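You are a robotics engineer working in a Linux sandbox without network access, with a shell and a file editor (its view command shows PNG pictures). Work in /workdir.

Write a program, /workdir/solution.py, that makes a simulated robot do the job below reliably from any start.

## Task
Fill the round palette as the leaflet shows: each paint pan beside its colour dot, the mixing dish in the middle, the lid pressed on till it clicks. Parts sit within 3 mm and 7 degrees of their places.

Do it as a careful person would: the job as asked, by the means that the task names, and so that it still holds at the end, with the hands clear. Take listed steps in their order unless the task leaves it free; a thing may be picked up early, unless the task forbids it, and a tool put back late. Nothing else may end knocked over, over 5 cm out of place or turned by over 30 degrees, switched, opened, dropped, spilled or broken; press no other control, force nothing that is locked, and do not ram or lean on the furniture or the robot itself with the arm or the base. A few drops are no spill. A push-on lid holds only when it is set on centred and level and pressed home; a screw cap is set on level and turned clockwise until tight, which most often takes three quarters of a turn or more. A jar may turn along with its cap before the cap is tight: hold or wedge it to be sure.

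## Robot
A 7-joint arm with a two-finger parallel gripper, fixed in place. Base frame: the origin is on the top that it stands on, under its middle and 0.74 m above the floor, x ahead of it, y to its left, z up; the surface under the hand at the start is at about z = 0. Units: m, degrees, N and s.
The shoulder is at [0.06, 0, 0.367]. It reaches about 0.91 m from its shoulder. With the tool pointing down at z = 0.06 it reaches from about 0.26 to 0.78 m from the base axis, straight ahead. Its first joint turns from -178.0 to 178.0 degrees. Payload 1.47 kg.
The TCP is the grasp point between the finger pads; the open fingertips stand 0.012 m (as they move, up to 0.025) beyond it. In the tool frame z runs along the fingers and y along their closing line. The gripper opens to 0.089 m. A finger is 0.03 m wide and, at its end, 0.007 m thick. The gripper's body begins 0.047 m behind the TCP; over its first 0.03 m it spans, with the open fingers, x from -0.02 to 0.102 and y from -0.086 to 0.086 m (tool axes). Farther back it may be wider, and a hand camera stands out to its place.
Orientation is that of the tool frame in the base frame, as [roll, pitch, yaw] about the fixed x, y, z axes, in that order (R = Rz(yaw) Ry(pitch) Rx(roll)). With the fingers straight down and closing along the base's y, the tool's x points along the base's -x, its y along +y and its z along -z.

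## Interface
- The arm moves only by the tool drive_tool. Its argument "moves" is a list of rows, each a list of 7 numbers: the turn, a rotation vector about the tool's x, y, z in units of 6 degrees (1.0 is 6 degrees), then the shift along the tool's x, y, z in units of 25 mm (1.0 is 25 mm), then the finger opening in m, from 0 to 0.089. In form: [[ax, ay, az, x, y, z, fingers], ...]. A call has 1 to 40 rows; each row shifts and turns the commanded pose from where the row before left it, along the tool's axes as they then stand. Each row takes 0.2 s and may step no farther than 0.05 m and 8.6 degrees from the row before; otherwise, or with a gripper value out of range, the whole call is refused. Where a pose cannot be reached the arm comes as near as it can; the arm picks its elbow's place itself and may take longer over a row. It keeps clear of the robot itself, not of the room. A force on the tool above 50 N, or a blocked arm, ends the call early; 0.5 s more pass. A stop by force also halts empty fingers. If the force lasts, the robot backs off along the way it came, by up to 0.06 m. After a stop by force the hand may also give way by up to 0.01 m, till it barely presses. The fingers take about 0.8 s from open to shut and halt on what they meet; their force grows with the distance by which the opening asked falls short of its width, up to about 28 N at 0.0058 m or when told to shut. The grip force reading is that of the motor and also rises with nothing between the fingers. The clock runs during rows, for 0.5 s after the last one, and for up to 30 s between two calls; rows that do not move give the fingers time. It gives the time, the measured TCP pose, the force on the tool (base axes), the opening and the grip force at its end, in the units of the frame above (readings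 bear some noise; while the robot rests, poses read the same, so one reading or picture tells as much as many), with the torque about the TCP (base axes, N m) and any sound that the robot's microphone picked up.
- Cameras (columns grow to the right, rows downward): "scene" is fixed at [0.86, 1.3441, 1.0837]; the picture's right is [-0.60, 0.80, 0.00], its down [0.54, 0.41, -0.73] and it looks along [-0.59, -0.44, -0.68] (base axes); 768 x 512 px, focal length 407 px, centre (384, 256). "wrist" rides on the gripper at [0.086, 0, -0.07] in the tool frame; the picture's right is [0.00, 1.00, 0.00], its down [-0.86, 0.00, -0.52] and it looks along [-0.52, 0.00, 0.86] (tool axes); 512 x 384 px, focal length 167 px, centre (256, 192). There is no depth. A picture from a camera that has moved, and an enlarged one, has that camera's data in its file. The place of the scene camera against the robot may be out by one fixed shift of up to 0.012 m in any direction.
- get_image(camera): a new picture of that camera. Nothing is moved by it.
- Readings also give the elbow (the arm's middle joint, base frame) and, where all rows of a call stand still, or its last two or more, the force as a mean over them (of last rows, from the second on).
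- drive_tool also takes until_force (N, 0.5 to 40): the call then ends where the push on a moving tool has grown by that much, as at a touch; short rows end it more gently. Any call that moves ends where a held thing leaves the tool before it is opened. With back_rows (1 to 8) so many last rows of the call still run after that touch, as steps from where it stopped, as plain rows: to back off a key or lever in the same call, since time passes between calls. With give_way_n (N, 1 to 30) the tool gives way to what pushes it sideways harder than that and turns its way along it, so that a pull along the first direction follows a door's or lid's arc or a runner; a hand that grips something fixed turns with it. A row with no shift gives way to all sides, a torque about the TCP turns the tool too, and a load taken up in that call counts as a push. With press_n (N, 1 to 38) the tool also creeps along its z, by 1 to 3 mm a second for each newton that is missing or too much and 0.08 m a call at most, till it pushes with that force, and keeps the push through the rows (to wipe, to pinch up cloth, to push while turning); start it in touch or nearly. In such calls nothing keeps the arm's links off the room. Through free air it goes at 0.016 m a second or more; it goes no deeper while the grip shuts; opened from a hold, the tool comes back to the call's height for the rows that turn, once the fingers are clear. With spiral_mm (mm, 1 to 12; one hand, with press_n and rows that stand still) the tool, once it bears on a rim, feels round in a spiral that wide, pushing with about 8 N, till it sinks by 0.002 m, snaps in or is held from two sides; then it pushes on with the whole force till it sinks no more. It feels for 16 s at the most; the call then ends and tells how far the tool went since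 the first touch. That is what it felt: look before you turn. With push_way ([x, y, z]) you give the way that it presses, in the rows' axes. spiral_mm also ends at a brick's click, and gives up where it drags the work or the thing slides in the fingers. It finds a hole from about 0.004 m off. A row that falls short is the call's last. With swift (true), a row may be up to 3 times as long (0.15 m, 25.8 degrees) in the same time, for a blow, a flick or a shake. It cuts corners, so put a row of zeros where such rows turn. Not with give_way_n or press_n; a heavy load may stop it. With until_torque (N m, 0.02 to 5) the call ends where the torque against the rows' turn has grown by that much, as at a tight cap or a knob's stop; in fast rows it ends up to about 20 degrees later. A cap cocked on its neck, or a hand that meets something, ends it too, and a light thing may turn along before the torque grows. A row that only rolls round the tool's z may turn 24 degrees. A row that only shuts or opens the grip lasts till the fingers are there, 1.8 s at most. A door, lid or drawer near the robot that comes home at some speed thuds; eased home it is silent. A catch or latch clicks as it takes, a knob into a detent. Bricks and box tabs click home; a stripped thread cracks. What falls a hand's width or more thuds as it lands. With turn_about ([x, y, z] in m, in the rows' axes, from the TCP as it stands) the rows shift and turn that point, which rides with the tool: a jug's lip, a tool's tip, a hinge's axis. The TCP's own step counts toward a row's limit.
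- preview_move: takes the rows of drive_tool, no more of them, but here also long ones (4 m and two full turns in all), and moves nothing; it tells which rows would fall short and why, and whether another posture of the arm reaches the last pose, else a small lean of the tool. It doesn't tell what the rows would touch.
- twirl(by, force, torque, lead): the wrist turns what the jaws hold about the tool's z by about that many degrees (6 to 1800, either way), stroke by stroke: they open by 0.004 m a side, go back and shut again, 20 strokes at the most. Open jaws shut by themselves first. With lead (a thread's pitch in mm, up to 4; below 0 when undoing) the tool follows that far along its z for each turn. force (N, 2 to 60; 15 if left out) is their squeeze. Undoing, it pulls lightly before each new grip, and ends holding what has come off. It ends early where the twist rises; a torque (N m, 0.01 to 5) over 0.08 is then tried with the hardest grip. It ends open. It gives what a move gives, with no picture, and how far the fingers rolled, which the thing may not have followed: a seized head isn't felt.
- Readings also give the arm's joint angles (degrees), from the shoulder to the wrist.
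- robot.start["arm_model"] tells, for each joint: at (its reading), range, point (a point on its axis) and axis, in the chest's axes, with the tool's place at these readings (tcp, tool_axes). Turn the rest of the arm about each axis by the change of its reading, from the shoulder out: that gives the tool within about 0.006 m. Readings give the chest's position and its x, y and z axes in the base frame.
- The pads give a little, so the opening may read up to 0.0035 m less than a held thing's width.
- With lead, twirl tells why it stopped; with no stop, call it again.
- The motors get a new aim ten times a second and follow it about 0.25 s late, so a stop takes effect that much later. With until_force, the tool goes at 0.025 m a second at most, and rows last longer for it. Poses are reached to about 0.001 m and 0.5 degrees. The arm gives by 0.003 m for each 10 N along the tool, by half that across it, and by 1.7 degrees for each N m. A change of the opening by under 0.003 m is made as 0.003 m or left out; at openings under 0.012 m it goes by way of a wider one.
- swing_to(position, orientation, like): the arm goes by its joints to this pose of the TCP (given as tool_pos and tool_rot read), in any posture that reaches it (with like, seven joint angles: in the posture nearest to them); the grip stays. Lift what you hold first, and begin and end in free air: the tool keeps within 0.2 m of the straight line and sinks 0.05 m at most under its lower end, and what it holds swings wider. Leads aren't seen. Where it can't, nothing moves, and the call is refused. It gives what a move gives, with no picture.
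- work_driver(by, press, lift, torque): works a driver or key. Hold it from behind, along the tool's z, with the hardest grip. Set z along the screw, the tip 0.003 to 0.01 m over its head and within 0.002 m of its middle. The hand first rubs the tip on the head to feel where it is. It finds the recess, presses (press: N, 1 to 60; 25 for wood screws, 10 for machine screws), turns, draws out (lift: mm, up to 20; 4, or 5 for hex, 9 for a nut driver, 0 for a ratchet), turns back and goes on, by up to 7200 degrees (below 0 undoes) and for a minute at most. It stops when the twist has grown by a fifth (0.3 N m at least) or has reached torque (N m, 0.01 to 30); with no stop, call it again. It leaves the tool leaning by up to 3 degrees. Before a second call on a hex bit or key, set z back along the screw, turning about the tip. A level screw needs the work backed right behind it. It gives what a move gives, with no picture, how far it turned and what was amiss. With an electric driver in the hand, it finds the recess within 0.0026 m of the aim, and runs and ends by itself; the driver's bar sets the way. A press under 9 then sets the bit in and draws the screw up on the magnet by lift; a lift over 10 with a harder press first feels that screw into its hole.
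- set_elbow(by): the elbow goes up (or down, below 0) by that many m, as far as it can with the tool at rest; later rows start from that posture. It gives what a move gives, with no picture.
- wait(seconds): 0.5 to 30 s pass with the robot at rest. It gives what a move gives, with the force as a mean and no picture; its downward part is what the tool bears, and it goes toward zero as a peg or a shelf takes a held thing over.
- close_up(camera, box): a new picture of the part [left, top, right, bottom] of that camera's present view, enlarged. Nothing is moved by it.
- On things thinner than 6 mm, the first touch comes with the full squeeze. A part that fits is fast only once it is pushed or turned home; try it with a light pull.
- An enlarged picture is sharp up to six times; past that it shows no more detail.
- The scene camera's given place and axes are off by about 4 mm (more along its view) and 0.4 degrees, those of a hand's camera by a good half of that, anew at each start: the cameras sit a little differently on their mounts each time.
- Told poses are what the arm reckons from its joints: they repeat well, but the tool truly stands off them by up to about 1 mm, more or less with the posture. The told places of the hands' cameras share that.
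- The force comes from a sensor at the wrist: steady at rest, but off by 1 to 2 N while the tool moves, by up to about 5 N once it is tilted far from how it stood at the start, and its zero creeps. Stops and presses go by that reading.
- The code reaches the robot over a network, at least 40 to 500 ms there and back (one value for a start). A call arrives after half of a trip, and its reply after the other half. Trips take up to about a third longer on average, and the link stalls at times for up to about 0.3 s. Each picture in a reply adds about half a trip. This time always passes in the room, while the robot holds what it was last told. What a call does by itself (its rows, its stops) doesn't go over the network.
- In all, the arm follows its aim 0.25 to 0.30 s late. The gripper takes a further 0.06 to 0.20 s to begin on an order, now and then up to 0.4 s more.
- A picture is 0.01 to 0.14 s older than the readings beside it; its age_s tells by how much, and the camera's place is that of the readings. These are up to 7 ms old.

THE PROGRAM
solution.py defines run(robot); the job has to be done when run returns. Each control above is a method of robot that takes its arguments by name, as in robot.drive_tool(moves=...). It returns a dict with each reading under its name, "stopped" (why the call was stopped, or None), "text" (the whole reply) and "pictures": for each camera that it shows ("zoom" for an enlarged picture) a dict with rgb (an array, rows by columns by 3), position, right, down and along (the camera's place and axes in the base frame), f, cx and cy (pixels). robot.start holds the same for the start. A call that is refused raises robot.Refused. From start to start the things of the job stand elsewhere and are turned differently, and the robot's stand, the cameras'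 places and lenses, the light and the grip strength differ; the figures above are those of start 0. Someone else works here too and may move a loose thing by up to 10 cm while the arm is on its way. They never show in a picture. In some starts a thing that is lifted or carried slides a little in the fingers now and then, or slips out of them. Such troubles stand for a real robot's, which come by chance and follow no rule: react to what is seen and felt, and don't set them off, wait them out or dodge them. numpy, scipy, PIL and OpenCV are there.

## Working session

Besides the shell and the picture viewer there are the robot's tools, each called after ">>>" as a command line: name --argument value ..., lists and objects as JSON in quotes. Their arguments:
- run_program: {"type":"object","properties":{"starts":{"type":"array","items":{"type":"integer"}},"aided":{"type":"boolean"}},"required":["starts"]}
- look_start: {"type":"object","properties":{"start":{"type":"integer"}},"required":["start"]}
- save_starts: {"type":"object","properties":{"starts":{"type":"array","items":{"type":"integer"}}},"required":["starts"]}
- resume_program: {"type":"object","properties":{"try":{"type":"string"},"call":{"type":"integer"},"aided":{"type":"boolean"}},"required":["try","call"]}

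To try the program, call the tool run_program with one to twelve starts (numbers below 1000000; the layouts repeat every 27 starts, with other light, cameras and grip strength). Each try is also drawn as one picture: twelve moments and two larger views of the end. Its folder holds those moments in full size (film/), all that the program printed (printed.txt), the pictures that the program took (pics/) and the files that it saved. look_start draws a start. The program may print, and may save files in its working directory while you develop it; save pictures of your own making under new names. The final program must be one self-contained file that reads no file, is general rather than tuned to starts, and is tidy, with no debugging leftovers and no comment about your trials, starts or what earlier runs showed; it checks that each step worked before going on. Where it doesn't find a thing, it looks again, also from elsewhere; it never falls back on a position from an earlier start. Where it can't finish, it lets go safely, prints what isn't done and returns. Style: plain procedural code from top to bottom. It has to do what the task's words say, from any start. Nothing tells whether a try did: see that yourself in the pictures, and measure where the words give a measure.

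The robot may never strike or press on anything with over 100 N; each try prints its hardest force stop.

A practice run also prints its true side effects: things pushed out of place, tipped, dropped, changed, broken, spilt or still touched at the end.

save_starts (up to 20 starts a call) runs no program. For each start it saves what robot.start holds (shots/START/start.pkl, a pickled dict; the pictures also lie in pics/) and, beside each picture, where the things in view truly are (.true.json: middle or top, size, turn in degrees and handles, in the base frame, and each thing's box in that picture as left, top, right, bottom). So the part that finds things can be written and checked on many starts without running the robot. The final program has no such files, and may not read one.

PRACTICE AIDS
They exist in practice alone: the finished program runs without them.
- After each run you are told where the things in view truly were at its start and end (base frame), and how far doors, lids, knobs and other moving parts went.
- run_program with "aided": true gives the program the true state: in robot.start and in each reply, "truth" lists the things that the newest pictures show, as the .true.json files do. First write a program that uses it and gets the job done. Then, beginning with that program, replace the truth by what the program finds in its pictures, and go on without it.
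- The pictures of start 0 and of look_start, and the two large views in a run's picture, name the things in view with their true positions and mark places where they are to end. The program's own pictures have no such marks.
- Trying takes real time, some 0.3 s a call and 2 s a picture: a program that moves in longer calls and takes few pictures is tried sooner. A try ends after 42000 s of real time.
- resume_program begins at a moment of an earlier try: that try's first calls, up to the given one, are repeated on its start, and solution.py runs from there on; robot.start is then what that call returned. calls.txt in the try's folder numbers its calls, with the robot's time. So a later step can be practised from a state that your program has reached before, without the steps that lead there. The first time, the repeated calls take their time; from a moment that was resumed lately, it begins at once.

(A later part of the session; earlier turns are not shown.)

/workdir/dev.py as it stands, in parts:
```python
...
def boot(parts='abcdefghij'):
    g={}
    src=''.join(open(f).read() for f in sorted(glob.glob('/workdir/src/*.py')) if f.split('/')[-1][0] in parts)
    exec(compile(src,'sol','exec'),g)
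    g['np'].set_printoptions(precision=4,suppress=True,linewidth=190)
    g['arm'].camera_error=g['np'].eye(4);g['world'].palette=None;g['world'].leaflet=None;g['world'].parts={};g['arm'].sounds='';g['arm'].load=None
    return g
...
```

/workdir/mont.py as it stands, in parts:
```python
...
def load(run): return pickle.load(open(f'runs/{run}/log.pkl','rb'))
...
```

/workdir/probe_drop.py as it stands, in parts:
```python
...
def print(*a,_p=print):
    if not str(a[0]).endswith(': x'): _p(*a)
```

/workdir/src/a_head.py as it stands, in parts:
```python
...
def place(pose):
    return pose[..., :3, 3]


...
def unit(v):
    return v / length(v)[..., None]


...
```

```bash
cd /workdir && cat src/i_task.py src/d_pal.py; cat mk.sh probe_drop.py devwrap.py dev.py t_over.py
```

```text
# ---------------------------------------------------------------- the job

def move(part, plan):
    """Take a part and set it down as planned, then see where it has come to rest."""
    tool = grasp_pose(part, plan)
    try:
        if not come_to(part, plan):
            withdraw()
            return
        take(part, plan)
    except Trouble:
        part.failed_grips.append(tool)
        part.views = []
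        raise
    deliver(part, plan.delivery)
    if plan.delivery.fits and not locate_palette():
        inspect([])
    if not observe(part, snap_around(place(part.pose), 0.11 if part.kind == "lid" else 0.04)) and not sight(part, 0.05):
        forget(part)
        raise Trouble("it is not where it was set down")
    part.seated = in_place(part)


def study(part, spot, distance, slants):
    """Look at a spot from several sides until a part has shown twice; it is forgotten if it does not show at all."""
    pictures, shown = [], 0
    for slant in slants:
        pictures.append(look_at(spot, distance, distance * 0.6, pictures, slant * DEG))
        shown += part.name in register(pictures[-1]) or part.pose is not None and observe(part, pictures[-1])
        if shown == 2:
            return
    if not shown:
        forget(part)


def find(part):
    """Look for a part where it was last seen, then all over the table. Tells whether it was found."""
    spot = place(world.palette)
    if part.last_seen is not None:
        spot = np.r_[part.last_seen[:2], DOT_HEIGHT]
        study(part, spot, 0.24, (10, 30, 30, 20))
    return search([part], spot)


def make_sure_of(part):
    """Get two close views of a part, unless there are two already."""
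    if sum(length(view.eye - place(part.pose)) < 0.25 for view in part.views) < 2:
        study(part, place(part.pose), 0.17, (15, 35, 25))
    if part.pose is None:
        raise Trouble("it is not where it was")
    part.seated = in_place(part)


def make_room(part):
    """With no way to move a part, clear away what stands next to it or to its seat. Tells whether there is such a thing."""
    spots = place(np.array([part.pose, seats(part)[0]]))
    gaps = {other.name: part_gap(other, spots[:1] if other.seated else spots).min()
            for other in world.parts.values() if other is not part and other.pose is not None}
    for name in sorted(gaps, key=lambda name: gaps[name] + world.parts[name].seated):
        other = world.parts[name]
        if gaps[name] < 0.07:
            make_sure_of(other)
            plan = plan_fetch(other, homeward=other.kind == "pan" and not other.seated)
            if plan is not None:
                move(other, plan)
                return True
    return False


def bring_home(part):
    """Keep at a part until it sits in its place, or until nothing more can be tried."""
    for _ in range(12):
        try:
            if part.pose is None and not find(part):
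                print(f"{part.name}: it is nowhere to be seen")
                return
            plain = tilt(part.pose) < DEG and stand_gap(place(part.pose)) > 0.08 and not on_palette(part.pose)
            plan = plan_fetch(part, homeward=True) if plain else None
            if plan is None:
                make_sure_of(part)
                plan = None if part.seated else plan_fetch(part, homeward=True)
            if plan is not None:
                move(part, plan)
            elif not part.seated and not make_room(part):
                print(f"{part.name}: there is no way to take it")
                return
        except Trouble as trouble:
            print(f"{part.name}: {trouble}")
            back_off()
        if part.seated:
            return


def inspect(parts):
    """Look the palette over from two sides, and note which of these parts truly sit in their places."""
    set_fingers(WIDE_OPEN)
    tried, pictures = [], []
    for distance, slant in ((0.22, 10), (0.22, 30), (0.2, 20), (0.3, 0), (0.35, 20), (0.2, 30), (0.2, 10)):
        tried.append(look_at(place(world.palette), distance, 0.11, tried, slant * DEG))
        before = world.palette
        if locate_palette(tried[-1]):
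            pictures = pictures + tried[-1:] if length(place(world.palette) - place(before)) < 5 * MM else []
        if len(pictures) == 2:
            break
    else:
        raise Trouble("the palette cannot be made out")
    for part in parts:
        if part.seated:
            part.views = []
            if any([observe(part, picture) for picture in pictures]):
                part.seated = in_place(part)
            else:
                forget(part)


def fill(names):
    """Seat these parts in their order. Tells whether a last look finds them all in place."""
    parts = [world.parts[name] for name in names]
    for _ in range(3):
        for part in parts:
            if not part.seated:
                bring_home(part)
        try:
            inspect(parts)
        except Trouble as trouble:
            print(f"palette: {trouble}")
            continue
        if all(part.seated for part in parts):
            return True
    return False


def press(lid, force):
    """Push straight down on the lid's knob with the shut fingertips."""
    set_fingers(0.0)
    tools = level(lid.pose) @ downward(np.arange(0, 360, 15) * DEG) @ shift(z=-fingertip(0.0))
    cost = stance_cost(tools, UP * 0.06, 0.0, ["lid"]) + 0.3 * length(inverse(tools)[0] - arm.q)
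    tool = tools[cost.argmin()]
    swing(shift(z=0.06) @ tool)
    if not sight(lid, 0.02) or not in_place(lid):
        lid.seated = False
        raise Trouble("the lid is not centred")
    tool[:3, 3] = place(lid.pose) + UP * fingertip(0.0)
    if drive(shift(z=4 * MM) @ tool, step=4 * MM, until_force=5):
        drive(shift(z=-20 * MM) @ tool, step=0.7 * MM, until_force=force)
    drive(shift(z=0.06) @ tool)


def close_lid():
    """Set the lid on and press it till it clicks. Tells whether it did."""
    lid = world.parts["lid"]
    arm.sounds = ""
    for force in (37, 40, 40, 40):
        if not lid.seated:
            bring_home(lid)
        try:
            if lid.seated:
                press(lid, force)
        except Trouble as trouble:
            print(f"lid: {trouble}")
            back_off()
        if "snap" in arm.sounds or "click" in arm.sounds:
            return True
        lid.seated = lid.seated and force < 40
    return False


def run(robot):
    wake(robot)
    closed = False
    try:
        find_palette_and_leaflet()
        calibrate_camera()
        search(world.parts.values(), place(world.palette))
        closed = fill(PAINTS) and fill([*PAINTS, "dish"]) and close_lid()
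    except (Trouble, robot.Refused) as trouble:
        print(f"Giving up: {trouble}")
        back_off()
    set_fingers(WIDE_OPEN)
    if place(arm.pose)[2] < 0.2 and clearance(shift(z=0.08) @ arm.aim, hand_shape(WIDE_OPEN)) > 0.01:
        drive(shift(z=0.08) @ arm.aim)
    if closed:
        print("Done: the palette is filled and its lid has clicked.")
    else:
        missing = [part.name for part in world.parts.values() if not part.seated]
        print(f"Not done: the lid is not pressed on; not in place: {', '.join(missing) or 'nothing'}.")


# ---------------------------------------------------------------- the palette and the leaflet

DOTS = ring(12) * [1, -1, 1] * DOT_RING
POCKETS = turn("z", -np.arange(12) * 30 * DEG) @ shift(POCKET_RING) @ turn("z", -90 * DEG)


def colour_distance(a, b):
    """Between colours given against white; hue counts for more than brightness."""
    def features(colour):
        colour = np.asarray(colour) + 0.08
        mean = colour.mean(-1, keepdims=True)
        return np.concatenate([colour / mean, 0.7 * np.log(mean)], -1)
    return length(features(a) - features(b))


def dot_colours(picture, palette):
    dots = carry_over(palette, DOTS)
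    paint = np.median(colours_at(picture, dots[:, None] + ring(8) * 0.4 * DOT_RADIUS), 1)
    blank = colours_at(picture, carry_over(palette @ turn("z", np.array([-10, -8, 8, 10]) * DEG), DOTS))
    return paint / (np.median(blank, 0) + 1)


def spot_palette(picture):
    """The palette's rough pose from its ring of coloured dots, or None."""
    step = 2 * MM
    grid = ground_grid(place(picture.told), 0.7, step, DOT_HEIGHT)
    darkest = np.log(colours_at(picture, grid).min(2) + 20)
    around = cv2.morphologyEx(darkest, cv2.MORPH_CLOSE, cv2.getStructuringElement(cv2.MORPH_ELLIPSE, (11, 11)))
    dotted = np.minimum(around - darkest, 0.5) * in_frame(picture, grid)
    dotted = cv2.GaussianBlur(dotted.astype(np.float32), (0, 0), 1.5)
    angles = np.arange(0, 30, 2) * DEG
    margin = int(DOT_RING / step) + 1
    side = len(grid) - 2 * margin
    scores = np.zeros((len(angles), side, side), np.float32)
    for score, angle in zip(scores, angles):
        for offset, weight in ((0, 1), (15 * DEG, -1)):
            for u, v, _ in np.rint(carry_over(turn("z", angle + offset), DOTS) / step).astype(int) + margin:
                score += weight * dotted[v:v + side, u:u + side]
    k, v, u = np.unravel_index(scores.argmax(), scores.shape)
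    if scores.max() < 1.5:
        return None
    rough = shift(*grid[v + margin, u + margin]) @ turn("z", angles[k])
    colours, seen = dot_colours(picture, rough), in_frame(picture, carry_over(rough, DOTS))
    misfit = [np.minimum(colour_distance(np.roll(colours, -k, 0), list(PAINTS.values())), 1)[np.roll(seen, -k)].mean()
              for k in range(12)]
    if min(misfit) > 0.6:
        return None
    return rough @ turn("z", -np.argmin(misfit) * 30 * DEG)


def find_dots(picture, palette, reach=8 * MM):
    """The numbers of the dots that show whole near their expected places, and their middles in pixels."""
    step = 0.4 * MM
    numbers, pixels = [], []
    dots = carry_over(palette, DOTS)
    whole = in_frame(picture, dots[:, None] + ring(8) * DOT_RADIUS * 1.1).all(1)
    offsets = ground_grid([0, 0], DOT_RADIUS + 3 * MM, step, 0.0)
    disc = (length(offsets) < DOT_RADIUS) * 2.0 - (length(offsets) < DOT_RADIUS + 3 * MM)
    for number in np.flatnonzero(whole):
        grid = ground_grid(dots[number], DOT_RADIUS + 3 * MM + reach, step, dots[number, 2])
        darkest = np.log(colours_at(picture, grid).min(2) + 20)
        match = cv2.matchTemplate(darkest, -disc.astype(np.float32), cv2.TM_CCOEFF_NORMED)
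        v, u = np.unravel_index(match.argmax(), match.shape)
        middle = grid[v + len(disc) // 2, u + len(disc) // 2]
        if match.max() < 0.5:
            continue
        outward = ring(24)
        edge = middle + outward * DOT_RADIUS
        sight = place(picture.told) - edge
        free = length((edge + sight * WALL_TOP / sight[:, 2:] - place(palette))[:, :2]) > RING_RADIUS + MM
        if free.sum() < 16:
            continue
        offset, strength = edges_along(picture, edge[free], outward[free], 1.5 * MM)
        circle = least_squares(lambda x: outward[free, :2] @ x[:2] + x[2] - offset / MM, np.zeros(3),
                               loss="cauchy", f_scale=0.15)
        if (np.abs(circle.fun) < 0.35).mean() > 0.75 and -1.1 < circle.x[2] < 0.5 and np.median(strength) > 0.06:
            numbers.append(number)
            pixels.append(project(picture, middle + np.r_[circle.x[:2], 0] * MM))
    return np.array(numbers, int), np.array(pixels).reshape(-1, 2)


def edges_along(picture, points, ways, reach, first=False):
    """How far along each way the picture brightens most steeply (or first does so clearly), and by what share."""
    step = 0.15 * MM
    pixel = length(points.mean(0) - place(picture.told)) / picture.f
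    blur = max(0.25 * MM, 0.7 * pixel)
    spare = int(3 * blur / step)
    back = max(reach, 4 * MM) if first else reach
    offsets = np.arange(-int(back / step) - spare, int(reach / step) + spare + 1) * step
    darkest = colours_at(picture, points[:, None] + offsets[:, None] * ways[:, None]).min(2)
    slope = gaussian_filter1d(darkest, blur / step, axis=1, order=1)[:, spare:-spare] * 2.5 * blur / step
    each, best = np.arange(len(points)), np.clip(slope.argmax(1), 1, slope.shape[1] - 2)
    if first:
        share = (slope / (darkest[:, spare:-spare] + 20))[:, 1:-1]
        clear = ((slope[:, 1:-1] > slope[:, :-2]) & (slope[:, 1:-1] >= slope[:, 2:])
                 & (share > np.clip(0.4 * share.max(1, keepdims=True), 0.1, 0.22)))
        best = np.where(clear.any(1), clear.argmax(1) + 1, best)
    before, peak, after = (slope[each, best + k] for k in (-1, 0, 1))
    fine = np.clip((before - after) / (2 * np.minimum(before - 2 * peak + after, -1e-6)), -1, 1)
    return offsets[best + spare] + fine * step, peak / (darkest[each, best + spare] + 20)


def blur_width(picture, points):
    return length(points - place(picture.told)) / picture.f + 0.25 * MM


def bloom_round(picture, pixels):
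    """How far white spreads over paint in the picture, in blur widths: each dot looks smaller by that much."""
    dots = on_plane(picture, pixels, world.palette)
    shrunk = [-np.median(edges_along(picture, dot + ring(24) * DOT_RADIUS, ring(24), 1.5 * MM)[0]) for dot in dots]
    return 1.3 * np.array(shrunk) / blur_width(picture, dots)


def fit_palette(sightings, palette, calibrate=False):
    """The palette's pose that fits the dots in (picture, numbers, pixels); also the camera's true seat if asked."""
    if calibrate:
        palette = shift(z=DOT_HEIGHT - place(palette)[2]) @ palette

    def misfit(x):
        pose = palette @ nudge([x[0], x[1], x[3] if calibrate else 0, 0, 0, x[2]])
        error = nudge(x[4:]) if calibrate else arm.camera_error
        parts = [(project(picture, carry_over(pose, DOTS[numbers]), picture.told @ error) - pixels).ravel()
                 * length(place(picture.told) - place(pose)) / picture.f / MM for picture, numbers, pixels in sightings]
        return np.concatenate(parts + [x[3:4] / (2 * MM), x[4:7] / (5 * MM), x[7:] / (0.6 * DEG)])

    fit = least_squares(misfit, np.zeros(10 if calibrate else 3), x_scale=MM, loss="soft_l1", f_scale=0.3)
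    if calibrate:
        arm.camera_error = nudge(fit.x[4:])
    x = fit.x
    return palette @ nudge([x[0], x[1], x[3] if calibrate else 0, 0, 0, x[2]]), np.percentile(np.abs(fit.fun), 80) * MM


def measure_leaflet(pictures):
    """The leaflet's sloping face from print that shows in two pictures, or None."""
    sift = cv2.SIFT_create(contrastThreshold=0.02)
    found = [sift.detectAndCompute(cv2.cvtColor(picture.rgb, cv2.COLOR_RGB2GRAY), None) for picture in pictures]
    if min(len(keys) for keys, _ in found) < 20:
        return None
    pairs = [best for best, second in cv2.BFMatcher().knnMatch(found[0][1], found[1][1], k=2)
             if best.distance < 0.85 * second.distance]
    pixels = [np.array([found[0][0][pair.queryIdx].pt for pair in pairs]).reshape(-1, 2),
              np.array([found[1][0][pair.trainIdx].pt for pair in pairs]).reshape(-1, 2)]
    a, b = (rays(picture, spots) for picture, spots in zip(pictures, pixels))
    base, normal = place(camera(pictures[1])) - place(camera(pictures[0])), np.cross(a, b)
    points = place(camera(pictures[0])) + a * ((np.cross(base, b) * normal).sum(1) / length(normal) ** 2)[:, None]
    points = points[(length(project(pictures[1], points) - pixels[1]) < 1.5) & (stand_gap(points) > 0.05)
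                    & (np.abs(points[:, 2] - 0.15) < 0.13) & (length(points - place(world.palette)) < 0.6)]
    if len(points) < 25:
        return None
    trios = points[np.random.default_rng(0).integers(len(points), size=(500, 3))]
    normals = unit(np.cross(trios[:, 1] - trios[:, 0], trios[:, 2] - trios[:, 0]) + 1e-12)
    close = np.abs(((points[:, None] - trios[:, 0]) * normals).sum(2)) < 5 * MM
    points = points[close[:, (close.sum(0) * (np.abs(normals[:, 2]) < 0.9)).argmax()]]
    if len(points) < 25:
        return None
    normal = np.linalg.svd(points - points.mean(0), full_matrices=False)[2][2]
    normal *= np.sign(normal[2])
    slope = np.arccos(normal[2])
    pose = shift(*points.mean(0)[:2], 0) @ turn("z", np.arctan2(normal[0], -normal[1]))
    left, right = np.percentile(carry_over(np.linalg.inv(pose), points)[:, 0], [0.5, 99.5])
    pose = pose @ shift((left + right) / 2, -points[:, 2].mean() / np.tan(slope))
    spare = max(LEAFLET_WIDTH - (right - left), 0.01) / 2
    leaflet = SimpleNamespace(pose=pose, slope=slope, half_width=LEAFLET_WIDTH / 2 + spare, depth=TALLEST / np.tan(slope))

    # The sheet is wider than its print; its ends show as steps in brightness.
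    offsets = np.arange(-spare - 0.01, spare + 0.01, MM)
    steps = np.zeros(len(offsets))
    for picture, side in zip(pictures * 2, (-1, -1, 1, 1)):
        across, height = np.meshgrid(offsets + side * LEAFLET_WIDTH / 2, np.linspace(0.01, 0.12, 23))
        edge = carry_over(pose, np.stack([across, height / np.tan(slope), height], -1))
        inner, outer = (colours_at(picture, edge + side * gap * pose[:3, 0]).min(2) + 20 for gap in (-5 * MM, 5 * MM))
        steps += np.median(np.clip(np.log(inner / outer), 0, 0.7) * in_frame(picture, edge), 0)
    if steps.max() > 0.8:
        leaflet.pose = pose @ shift(offsets[steps > 0.8 * steps.max()].mean())
        leaflet.half_width = LEAFLET_WIDTH / 2 + 4 * MM
    return leaflet
#!/bin/bash
# mk.sh final | dev | <probe file>
cd /workdir
if [ "$1" = final ]; then cat src/*.py > solution.py
elif [ "$1" = dev ]; then cat src/*.py devwrap.py > solution.py
else cat src/*.py $1 devwrap.py > solution.py; fi
python3 -m py_compile solution.py && wc -l solution.py

import sys as _s
_rng=np.random.default_rng(int(abs(hash(str(np.random.default_rng().random())))%10**6));_dropped={}
_carry=carry
def carry(way,**options):
    p=arm.load
    if _s._getframe(1).f_code.co_name=='deliver' and len(way)>3 and _dropped.get(p.name,0)<(1 if p.kind=='pan' else 2) and _rng.random()<(.6 if p.kind=='pan' else .9):
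        rows=rows_through(way,.03)[:40];k=max(1,int(len(rows)*_rng.uniform(.35,1.0) if p.kind!='lid' else len(rows)*_rng.uniform(.55,1.0)))
        rows=rows[:k+1]
        for r in rows[max(k-2,0):]: r[6]=arm.opening+.02
        _dropped[p.name]=_dropped.get(p.name,0)+1
        note(arm.robot.drive_tool(moves=rows));arm.aim=arm.pose;drive(arm.aim);snap()
        t=_TRUTH[{'dish':'mixing dish','lid':'clear palette lid'}.get(p.name,p.name+' paint pan')]
        _say('DROP',p.name,t['centre'],'tilt',t['tilt'],'from palette',round(length((np.array(t['centre'])-place(world.palette))[:2])*1000))
        raise Trouble('x')
    return _carry(way,**options)
def print(*a,_p=print):
    if not str(a[0]).endswith(': x'): _p(*a)


import pickle as _pickle, traceback as _tb, time as _time, sys as _sys, copy as _copy
np.set_printoptions(precision=4,suppress=True,linewidth=170)
_LOG=[];_TRUTH={};_NOTES=[]
def tag(t): _LOG[-1]['tag']=t
def _say(*a): _NOTES.append(f"{len(_LOG)-1:4d} {arm.reply['time']:6.1f} "+' '.join(str(x) for x in a))
def _light(w):
    w=_copy.copy(w);w.parts={n:_copy.copy(p) for n,p in w.parts.items()}
    for p in w.parts.values():
        p.views=[SimpleNamespace(**{k:x for k,x in vars(v).items() if k!='picture'}) for v in p.views]
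    return w
def _who():
    f=_sys._getframe(2);out=[]
    while f and len(out)<3:
        n=f.f_code.co_name
        if n not in('snap','snap_around','call','_keep','_w','drive','<genexpr>','<listcomp>'): out.append(n)
        f=f.f_back
    return '<'.join(out[:2])
class _Proxy:
    def __init__(s,robot):
        s._r=robot;s.start=robot.start;s.Refused=robot.Refused;s._keep('start',{},robot.start)
    def _keep(s,name,kw,r):
        for t in r.get('truth',[]): _TRUTH[t['name']]=t
        e=dict(name=name,kw=kw,r={k:v for k,v in r.items() if k not in('pictures','truth')},T=dict(_TRUTH),tag=_who(),pics={})
        for c,p in r.get('pictures',{}).items():
            if name in('start','get_image','close_up'): e['pics'][c]={**p,'rgb':cv2.imencode('.png',p['rgb'])[1]}
        if e['pics'] and name!='start':
            e['state']=_pickle.dumps(dict(pose=arm.pose,opening=arm.reply['opening'],err=arm.camera_error,bloom=getattr(arm,'bloom',.4),world=_light(world),grip=getattr(arm,'grip',None),load=arm.load and arm.load.name))
        _LOG.append(e)
        if name!='start' and (r.get('heard') or (r.get('stopped') and 'until_force' not in kw)): _say('!!',e['tag'],r.get('stopped'),r.get('heard'))
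    def __getattr__(s,name):
        f=getattr(s._r,name)
        def call(**kw):
            try: r=f(**kw)
            except s.Refused as e:
                _LOG.append(dict(name=name,kw=kw,refused=str(e),pics={},tag=''));_say('REFUSED',name,e);raise
            s._keep(name,kw,r);return r
        return call
def _err(part,pose):
    t=_TRUTH.get({'dish':'mixing dish','lid':'clear palette lid'}.get(part.name,part.name+' paint pan'))
    if t is None or pose is None: return ''
    e=(place(pose@shift(z=-HEIGHT[part.kind]/2))-t['centre'])*1000
    return f"err {e.round(1)} tilt {tilt(pose)/DEG:.1f}/{t['tilt']}"+(f" yaw {wrap(heading(pose)-t['yaw']*DEG)/DEG:.1f}" if part.kind=='pan' else '')
def _six(d): return np.r_[d[:3]*1000,d[3:]/DEG].round(1)
def _wrap(name,after,before=None):
    f=globals()[name]
    def _w(*a,**k):
        b=before(*a,**k) if before else None
        try: r=f(*a,**k)
        except Trouble as e: _say(name,'TROUBLE',e);raise
        t=after(r,b,*a,**k)
        if t: _say(name,t)
        return r
    globals()[name]=_w
_wrap('plan_fetch',lambda r,b,p,homeward:f"{p.name} at {place(p.pose).round(3)} "+('NONE' if r is None else f"pitch {np.degrees(np.arcsin(r.grip[2,0])):.0f} cost {r.cost:.1f} fits {r.delivery.fits} along {r.away[2]<.999} skew {np.abs(r.stance-r.grip).max()>1e-3}"))
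_wrap('come_to',lambda r,b,p,pl:f"{r} {_err(p,p.pose)}")
_wrap('take',lambda r,b,p,pl:f"opening {arm.reply['opening']}")
_wrap('measure_grip',lambda r,b,p:f"{r} change {_six(difference(np.linalg.inv(b),np.linalg.inv(arm.grip)))} {_err(p,held_pose())}",lambda p:arm.grip)
_wrap('locate_palette',lambda r,b,*a:'' if r and length(difference(b,world.palette)[:3])<.0012 else f"{r} moved {_six(difference(b,world.palette))}",lambda *a:world.palette)
_wrap('lower',lambda r,b,p,g:f"{r<.004} off {_six(difference(g,held_pose()))} F {arm.reply['wrist_force']} {'stop' if arm.reply['stopped'] else ''}")
_wrap('in_place',lambda r,b,p:'' if (r and _sys._getframe(2).f_code.co_name=='inspect') or not on_palette(p.pose) else f"{p.name} {r} {_six(difference(turned_like(seats(p)[0],p.pose,p.kind),p.pose))} {_err(p,p.pose)}")
_wrap('search',lambda r,b,ps,n:f"{r} calls {len(_LOG)-b}",lambda *a:len(_LOG))
_wrap('inspect',lambda r,b,ps:f"unseated {[p.name for p in ps if not p.seated]}")
_wrap('in_reach',lambda r,b,*a:'' if r else 'NO '+_LOG[-1]['r']['text'][:300])
_wrap('press',lambda r,b,l,f:f"{f} sounds {arm.sounds}")
_wrap('study',lambda r,b,p,*a:f"{p.name} {len(p.views)} {_err(p,p.pose)}");_wrap('calibrate_camera',lambda r,b:f'bloom {arm.bloom:.2f}');_wrap('deliver',lambda *a:'');_wrap('make_room',lambda *a,**k:'done')
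_run=run
def run(robot):
    t=_time.time()
    try: _run(_Proxy(robot))
    except Exception: print(_tb.format_exc()[-900:])
    finally:
        _pickle.dump(_LOG,open('log.pkl','wb'));open('notes.txt','w').write('\n'.join(_NOTES)+'\n')
        print('calls',len(_LOG),'pics',sum(bool(e['pics']) for e in _LOG),'robot time',arm.reply['time'],'real',round(_time.time()-t))
import pickle,time,json,sys,glob
def boot(parts='abcdefghij'):
    g={}
    src=''.join(open(f).read() for f in sorted(glob.glob('/workdir/src/*.py')) if f.split('/')[-1][0] in parts)
    exec(compile(src,'sol','exec'),g)
    g['np'].set_printoptions(precision=4,suppress=True,linewidth=190)
    g['arm'].camera_error=g['np'].eye(4);g['world'].palette=None;g['world'].leaflet=None;g['world'].parts={};g['arm'].sounds='';g['arm'].load=None
    return g
def truth_of(s):
    T={}
    for c in('scene','wrist'):
        for t in json.load(open(f'/workdir/shots/{s}/pics/000_{c}.true.json'))['things']: T[t['name']]=t
    return T
import cv2,numpy as np
from mont import mont
def calls(run): return pickle.load(open(glob.glob(f'/workdir/runs/{run}*/log.pkl')[0],'rb'))
def pictures(g,run):
    "pictures of a run; each has .tag .T(truth) .state .i"
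    out=[]
    for i,e in enumerate(calls(run)):
        if 'state' not in e: continue
        st=pickle.loads(e['state']);raw=dict(list(e['pics'].values())[0]);raw['rgb']=cv2.imdecode(raw['rgb'],1)
        g['arm'].pose=st['pose'];g['arm'].reply={'opening':st['opening']}
        p=g['read_picture'](raw);p.tag=e['tag'];p.T=e['T'];p.state=st;p.i=i;out.append(p)
    return out
def restore(g,p):
    st=pickle.loads(pickle.dumps(p.state))
    g['arm'].camera_error=st['err'];g['arm'].bloom=st.get('bloom',getattr(g['arm'],'bloom',.4));g['world'].__dict__.update(st['world'].__dict__);g['arm'].pose=st['pose']
def bgr(p): return np.ascontiguousarray(p.rgb[...,::-1])
def label(im,t): cv2.putText(im,t,(4,16),0,.55,(0,0,0),3);cv2.putText(im,t,(4,16),0,.55,(0,255,255),1);return im
from dev import *
g=boot();globals().update(g)
import os
def overturned(run):
    "pictures that show an overturned pan: (picture, name, truth)"
    for p in pictures(g,run):
        restore(g,p)
        for n,t in p.T.items():
            c=np.array(t['centre'])
            if 'pan' in n and t['tilt']>60 and p.state['load']!=n.split()[0] and length(c-place(p.told))<.36 and in_frame(p,c+ring(8)*.025).all() and in_sight(place(p.told),c): yield p,n.split()[0],t
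if __name__=='__main__':
    keep=[];ims=[]
    for run in sys.argv[1:]:
        count={}
        for p,n,t in overturned(run):
            k=(n,tuple(t['centre']));count[k]=count.get(k,0)+1
            if count[k]<=12: keep.append((run,p,n,t))
            if count[k] in(1,2,4):
                u,v=project(p,np.array(t['centre']));r=.04*p.f/length(place(p.told)-t['centre'])
                im=cv2.resize(cv2.getRectSubPix(bgr(p),(int(2*r),int(2*r)),(u,v)),(240,240),interpolation=cv2.INTER_CUBIC)
                ims.append(label(im,f"{run[-2:]} {p.i} {n} {t['tilt']}"))
    pickle.dump(keep,open('over.pkl','wb'));print(len(keep),len(ims))
    while len(ims)%6: ims.append(ims[0]*0)
    cv2.imwrite('m1.png',np.vstack([np.hstack(ims[k:k+6]) for k in range(0,min(len(ims),36),6)]))
```

```bash
cd /workdir && cat > t0.py <<'E'
from dev import *
g=boot();globals().update(g)
K=pickle.load(open('over.pkl','rb'))
seen={}
for run,p,n,t in K:
    k=(run,n,tuple(t['centre']))
    seen.setdefault(k,[]).append(p)
    if len(seen[k])==1: print(run,n,{a:b for a,b in t.items() if a not in('name','box')})
for k,ps in seen.items():
    print(k,len(ps),[int(np.degrees(np.arccos(unit(place(p.told)-k[2])[2]))) for p in ps])
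E
python3 t0.py | cut -c1-260; cat an.py st.py show.py ed.py mont.py; ls runs | tail -12
```

```text
017_start34 blue {'centre': [0.582, 0.043, 0.022], 'size': [0.037, 0.036, 0.017], 'yaw': 84.0, 'tilt': 90, 'foot_top_z': [0.0, 0.045]}
017_start41 red {'centre': [0.541, -0.06, 0.018], 'size': [0.037, 0.036, 0.017], 'yaw': -23.0, 'tilt': 180, 'foot_top_z': [0.009, 0.026]}
017_start41 blue {'centre': [0.631, 0.108, 0.018], 'size': [0.037, 0.036, 0.017], 'yaw': 109.0, 'tilt': 180, 'foot_top_z': [0.009, 0.026]}
017_start41 green {'centre': [0.289, 0.049, 0.022], 'size': [0.037, 0.036, 0.017], 'yaw': -105.0, 'tilt': 90, 'foot_top_z': [0.0, 0.045]}
017_start30 orange {'centre': [0.325, -0.258, 0.027], 'size': [0.037, 0.036, 0.017], 'yaw': -127.0, 'tilt': 90, 'foot_top_z': [0.009, 0.045]}
017_start30 orange {'centre': [0.323, -0.263, 0.027], 'size': [0.037, 0.036, 0.017], 'yaw': -126.0, 'tilt': 90, 'foot_top_z': [0.009, 0.045]}
017_start30 green {'centre': [0.342, -0.232, 0.018], 'size': [0.037, 0.036, 0.017], 'yaw': 95.0, 'tilt': 180, 'foot_top_z': [0.009, 0.026]}
017_start30 brown {'centre': [0.471, -0.06, 0.018], 'size': [0.037, 0.036, 0.017], 'yaw': -62.0, 'tilt': 180, 'foot_top_z': [0.009, 0.026]}
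017_start28 yellow {'centre': [0.526, -0.345, 0.022], 'size': [0.037, 0.036, 0.017], 'yaw': -103.0, 'tilt': 90, 'foot_top_z': [0.0, 0.045]}
017_start28 pink {'centre': [0.583, -0.296, 0.018], 'size': [0.037, 0.036, 0.017], 'yaw': -130.0, 'tilt': 180, 'foot_top_z': [0.009, 0.026]}
017_start28 yellow {'centre': [0.531, -0.345, 0.022], 'size': [0.037, 0.036, 0.017], 'yaw': -104.0, 'tilt': 90, 'foot_top_z': [0.0, 0.045]}
017_start28 green {'centre': [0.389, -0.321, 0.035], 'size': [0.037, 0.036, 0.017], 'yaw': -176.0, 'tilt': 180, 'foot_top_z': [0.026, 0.043]}
017_start28 pink {'centre': [0.581, -0.296, 0.018], 'size': [0.037, 0.036, 0.017], 'yaw': -127.0, 'tilt': 180, 'foot_top_z': [0.009, 0.026]}
017_start28 green {'centre': [0.389, -0.322, 0.035], 'size': [0.037, 0.036, 0.017], 'yaw': -176.0, 'tilt': 180, 'foot_top_z': [0.026, 0.043]}
017_start28 green {'centre': [0.39, -0.322, 0.035], 'size': [0.037, 0.036, 0.017], 'yaw': -176.0, 'tilt': 180, 'foot_top_z': [0.026, 0.043]}
017_start28 green {'centre': [0.391, -0.323, 0.035], 'size': [0.037, 0.036, 0.017], 'yaw': -175.0, 'tilt': 180, 'foot_top_z': [0.026, 0.043]}
017_start28 green {'centre': [0.391, -0.324, 0.035], 'size': [0.037, 0.036, 0.017], 'yaw': -174.0, 'tilt': 180, 'foot_top_z': [0.026, 0.043]}
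017_start28 green {'centre': [0.391, -0.325, 0.035], 'size': [0.037, 0.036, 0.017], 'yaw': -174.0, 'tilt': 180, 'foot_top_z': [0.026, 0.043]}
017_start28 green {'centre': [0.392, -0.324, 0.035], 'size': [0.037, 0.036, 0.017], 'yaw': -173.0, 'tilt': 180, 'foot_top_z': [0.026, 0.043]}
017_start28 green {'centre': [0.395, -0.325, 0.035], 'size': [0.037, 0.036, 0.017], 'yaw': -171.0, 'tilt': 180, 'foot_top_z': [0.026, 0.043]}
017_start28 green {'centre': [0.396, -0.325, 0.035], 'size': [0.037, 0.036, 0.017], 'yaw': -170.0, 'tilt': 180, 'foot_top_z': [0.026, 0.043]}
017_start28 green {'centre': [0.396, -0.326, 0.035], 'size': [0.037, 0.036, 0.017], 'yaw': -170.0, 'tilt': 180, 'foot_top_z': [0.026, 0.043]}
017_start28 green {'centre': [0.397, -0.327, 0.035], 'size': [0.037, 0.036, 0.017], 'yaw': -170.0, 'tilt': 180, 'foot_top_z': [0.026, 0.043]}
017_start28 green {'centre': [0.396, -0.327, 0.035], 'size': [0.037, 0.036, 0.017], 'yaw': -170.0, 'tilt': 180, 'foot_top_z': [0.026, 0.043]}
017_start28 yellow {'centre': [0.534, -0.346, 0.022], 'size': [0.037, 0.036, 0.017], 'yaw': -106.0, 'tilt': 90, 'foot_top_z': [0.0, 0.045]}
017_start28 green {'centre': [0.397, -0.328, 0.035], 'size': [0.037, 0.036, 0.017], 'yaw': -170.0, 'tilt': 180, 'foot_top_z': [0.026, 0.043]}
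017_start28 pink {'centre': [0.587, -0.299, 0.018], 'size': [0.037, 0.036, 0.017], 'yaw': -124.0, 'tilt': 180, 'foot_top_z': [0.009, 0.026]}
017_start28 green {'centre': [0.398, -0.329, 0.035], 'size': [0.037, 0.036, 0.017], 'yaw': -170.0, 'tilt': 180, 'foot_top_z': [0.026, 0.043]}
017_start28 green {'centre': [0.401, -0.331, 0.035], 'size': [0.037, 0.036, 0.017], 'yaw': -171.0, 'tilt': 180, 'foot_top_z': [0.026, 0.043]}
017_start28 yellow {'centre': [0.536, -0.357, 0.022], 'size': [0.037, 0.036, 0.017], 'yaw': -106.0, 'tilt': 90, 'foot_top_z': [0.0, 0.045]}
('017_start34', 'blue', (0.582, 0.043, 0.022)) 12 [25, 33, 33, 18, 20, 39, 32, 34, 49, 21, 24, 42]
('017_start41', 'red', (0.541, -0.06, 0.018)) 12 [27, 30, 7, 31, 15, 17, 26, 7, 31, 30, 16, 18]
('017_start41', 'blue', (0.631, 0.108, 0.018)) 12 [25, 11, 45, 32, 20, 24, 24, 24, 20, 24, 9, 29]
('017_start41', 'green', (0.289, 0.049, 0.022)) 12 [29, 30, 35, 43, 16, 37, 27, 44, 19, 26, 37, 35]
('017_start30', 'orange', (0.325, -0.258, 0.027)) 9 [22, 3, 27, 11, 14, 34, 16, 39, 53]
('017_start30', 'orange', (0.323, -0.263, 0.027)) 12 [24, 20, 23, 13, 15, 14, 40, 62, 52, 44, 23, 11]
('017_start30', 'green', (0.342, -0.232, 0.018)) 12 [17, 37, 15, 21, 10, 19, 35, 58, 48, 26, 39, 26]
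('017_start30', 'brown', (0.471, -0.06, 0.018)) 12 [29, 34, 31, 20, 25, 7, 34, 3, 25, 24, 22, 26]
('017_start28', 'yellow', (0.526, -0.345, 0.022)) 12 [19, 26, 15, 24, 4, 30, 13, 29, 39, 13, 6, 8]
('017_start28', 'pink', (0.583, -0.296, 0.018)) 12 [10, 35, 34, 18, 20, 17, 38, 38, 19, 23, 30, 27]
('017_start28', 'yellow', (0.531, -0.345, 0.022)) 12 [34, 31, 21, 12, 34, 18, 31, 21, 10, 26, 17, 48]
('017_start28', 'green', (0.389, -0.321, 0.035)) 12 [6, 38, 24, 23, 11, 36, 33, 22, 33, 7, 5, 24]
('017_start28', 'pink', (0.581, -0.296, 0.018)) 12 [20, 24, 25, 1, 35, 24, 29, 13, 22, 11, 14, 17]
('017_start28', 'green', (0.389, -0.322, 0.035)) 1 [49]
('017_start28', 'green', (0.39, -0.322, 0.035)) 4 [17, 43, 25, 29]
('017_start28', 'green', (0.391, -0.323, 0.035)) 3 [50, 52, 53]
('017_start28', 'green', (0.391, -0.324, 0.035)) 1 [51]
('017_start28', 'green', (0.391, -0.325, 0.035)) 12 [26, 18, 31, 27, 38, 29, 39, 10, 39, 28, 21, 39]
('017_start28', 'green', (0.392, -0.324, 0.035)) 7 [32, 20, 42, 43, 21, 43, 51]
('017_start28', 'green', (0.395, -0.325, 0.035)) 4 [21, 43, 43, 43]
('017_start28', 'green', (0.396, -0.325, 0.035)) 2 [21, 43]
('017_start28', 'green', (0.396, -0.326, 0.035)) 1 [25]
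('017_start28', 'green', (0.397, -0.327, 0.035)) 12 [31, 26, 21, 43, 29, 19, 38, 38, 10, 29, 24, 18]
('017_start28', 'green', (0.396, -0.327, 0.035)) 1 [35]
('017_start28', 'yellow', (0.534, -0.346, 0.022)) 12 [19, 27, 25, 17, 2, 27, 17, 36, 14, 23, 6, 15]
('017_start28', 'green', (0.397, -0.328, 0.035)) 2 [22, 43]
('017_start28', 'pink', (0.587, -0.299, 0.018)) 2 [13, 25]
('017_start28', 'green', (0.398, -0.329, 0.035)) 3 [21, 24, 18]
('017_start28', 'green', (0.401, -0.331, 0.035)) 6 [23, 36, 22, 10, 36, 20]
('017_start28', 'yellow', (0.536, -0.357, 0.022)) 2 [6, 39]
import sys,glob,re
"anomalies in notes: an.py RUN [from to]"
f=glob.glob(f'/workdir/runs/{sys.argv[1]}*/notes.txt')
for fn in sorted(f):
    L=open(fn).read().splitlines();print('==',fn.split('/')[-2])
    if len(sys.argv)>2:
        for l in L:
            if int(sys.argv[2])<=int(l.split()[0])<=int(sys.argv[3]): print(l[:200])
        continue
    plan=None;last=None
    for l in L:
        w=l.split()
        if w[2]=='plan_fetch': plan=l
        bad=('TROUBLE' in l or 'REFUSED' in l or ('!!' in l and 'press<' not in l) or ' NO ' in l or 'NONE' in l or (w[2] in('come_to','measure_grip','lower','search') and w[3]=='False') or w[2] in('locate_palette','make_room') or (w[2]=='inspect' and '[]' not in l) or (w[2]=='in_place' and w[4]=='False' and 'fits True' in (plan or '')) or (w[2]=='press' and 'snap' not in l))
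        if w[2]=='measure_grip':
            v=[abs(float(x)) for x in re.search(r'\[(.*?)\]',l).group(1).split()]
            bad=bad or max(v[:3])>2.5 or max(v[3:])>3
        if bad:
            key=' '.join(w[2:])
            if key==last: continue
            last=key
            if plan and plan!=l: print('  ',plan[:130])
            print(l[:190]);plan=plan if w[2]=='x' else (None if plan else None)
import sys,glob,re,numpy as np
np.set_printoptions(precision=1,suppress=True,linewidth=150)
for f in sorted(glob.glob(f'runs/{sys.argv[1]}*/notes.txt')):
    for l in open(f):
        m=re.search(r'(come_to True|measure_grip True).*err \[(.*?)\] tilt (\S+)/(\d+)',l)
        if m:
            e=np.array(m.group(2).split(),float)
            if abs(e[2])>2 or abs(e[:2]).max()>2.6 or abs(float(m.group(3))-float(m.group(4)))>2.5: print(f.split('/')[1],l[:130].rstrip())
from dev import *
g=boot();P=pictures(g,sys.argv[1])
a=int(sys.argv[2]) if len(sys.argv)>2 else 0;b=int(sys.argv[3]) if len(sys.argv)>3 else 10**6
ims=[label(bgr(p),f'{p.i} {p.tag} z{p.f/166.6:.1f}') for p in P if a<=p.i<=b]
n=len(ims);cols=2 if n<=4 else 3 if n<=9 else 4 if n<=16 else 5
M=mont(ims,cols)
if M.shape[1]>2000: M=cv2.resize(M,None,fx=2000/M.shape[1],fy=2000/M.shape[1],interpolation=cv2.INTER_AREA)
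cv2.imwrite('m1.png',M)
def sub(p,*pairs):
    p='/workdir/src/'+p;s=open(p).read()
    for a,b in zip(pairs[::2],pairs[1::2]):
        assert a in s,(p,a)
        s=s.replace(a,b)
    open(p,'w').write(s)
import cv2,numpy as np,sys
def mont(ims,cols):
    h=max(i.shape[0] for i in ims);w=max(i.shape[1] for i in ims)
    rows=(len(ims)+cols-1)//cols
    M=np.zeros((rows*h,cols*w,3),np.uint8)
    for k,i in enumerate(ims): M[k//cols*h:k//cols*h+i.shape[0],k%cols*w:k%cols*w+i.shape[1]]=i
    return M
import pickle
def load(run): return pickle.load(open(f'runs/{run}/log.pkl','rb'))
def bgr(e): return np.ascontiguousarray(e['pic']['rgb'][...,::-1])
015_start47
015_start50
016_start56
016_start63
016_start66
016_start70
016_start74
016_start77
017_start28
017_start30
017_start34
017_start41
```

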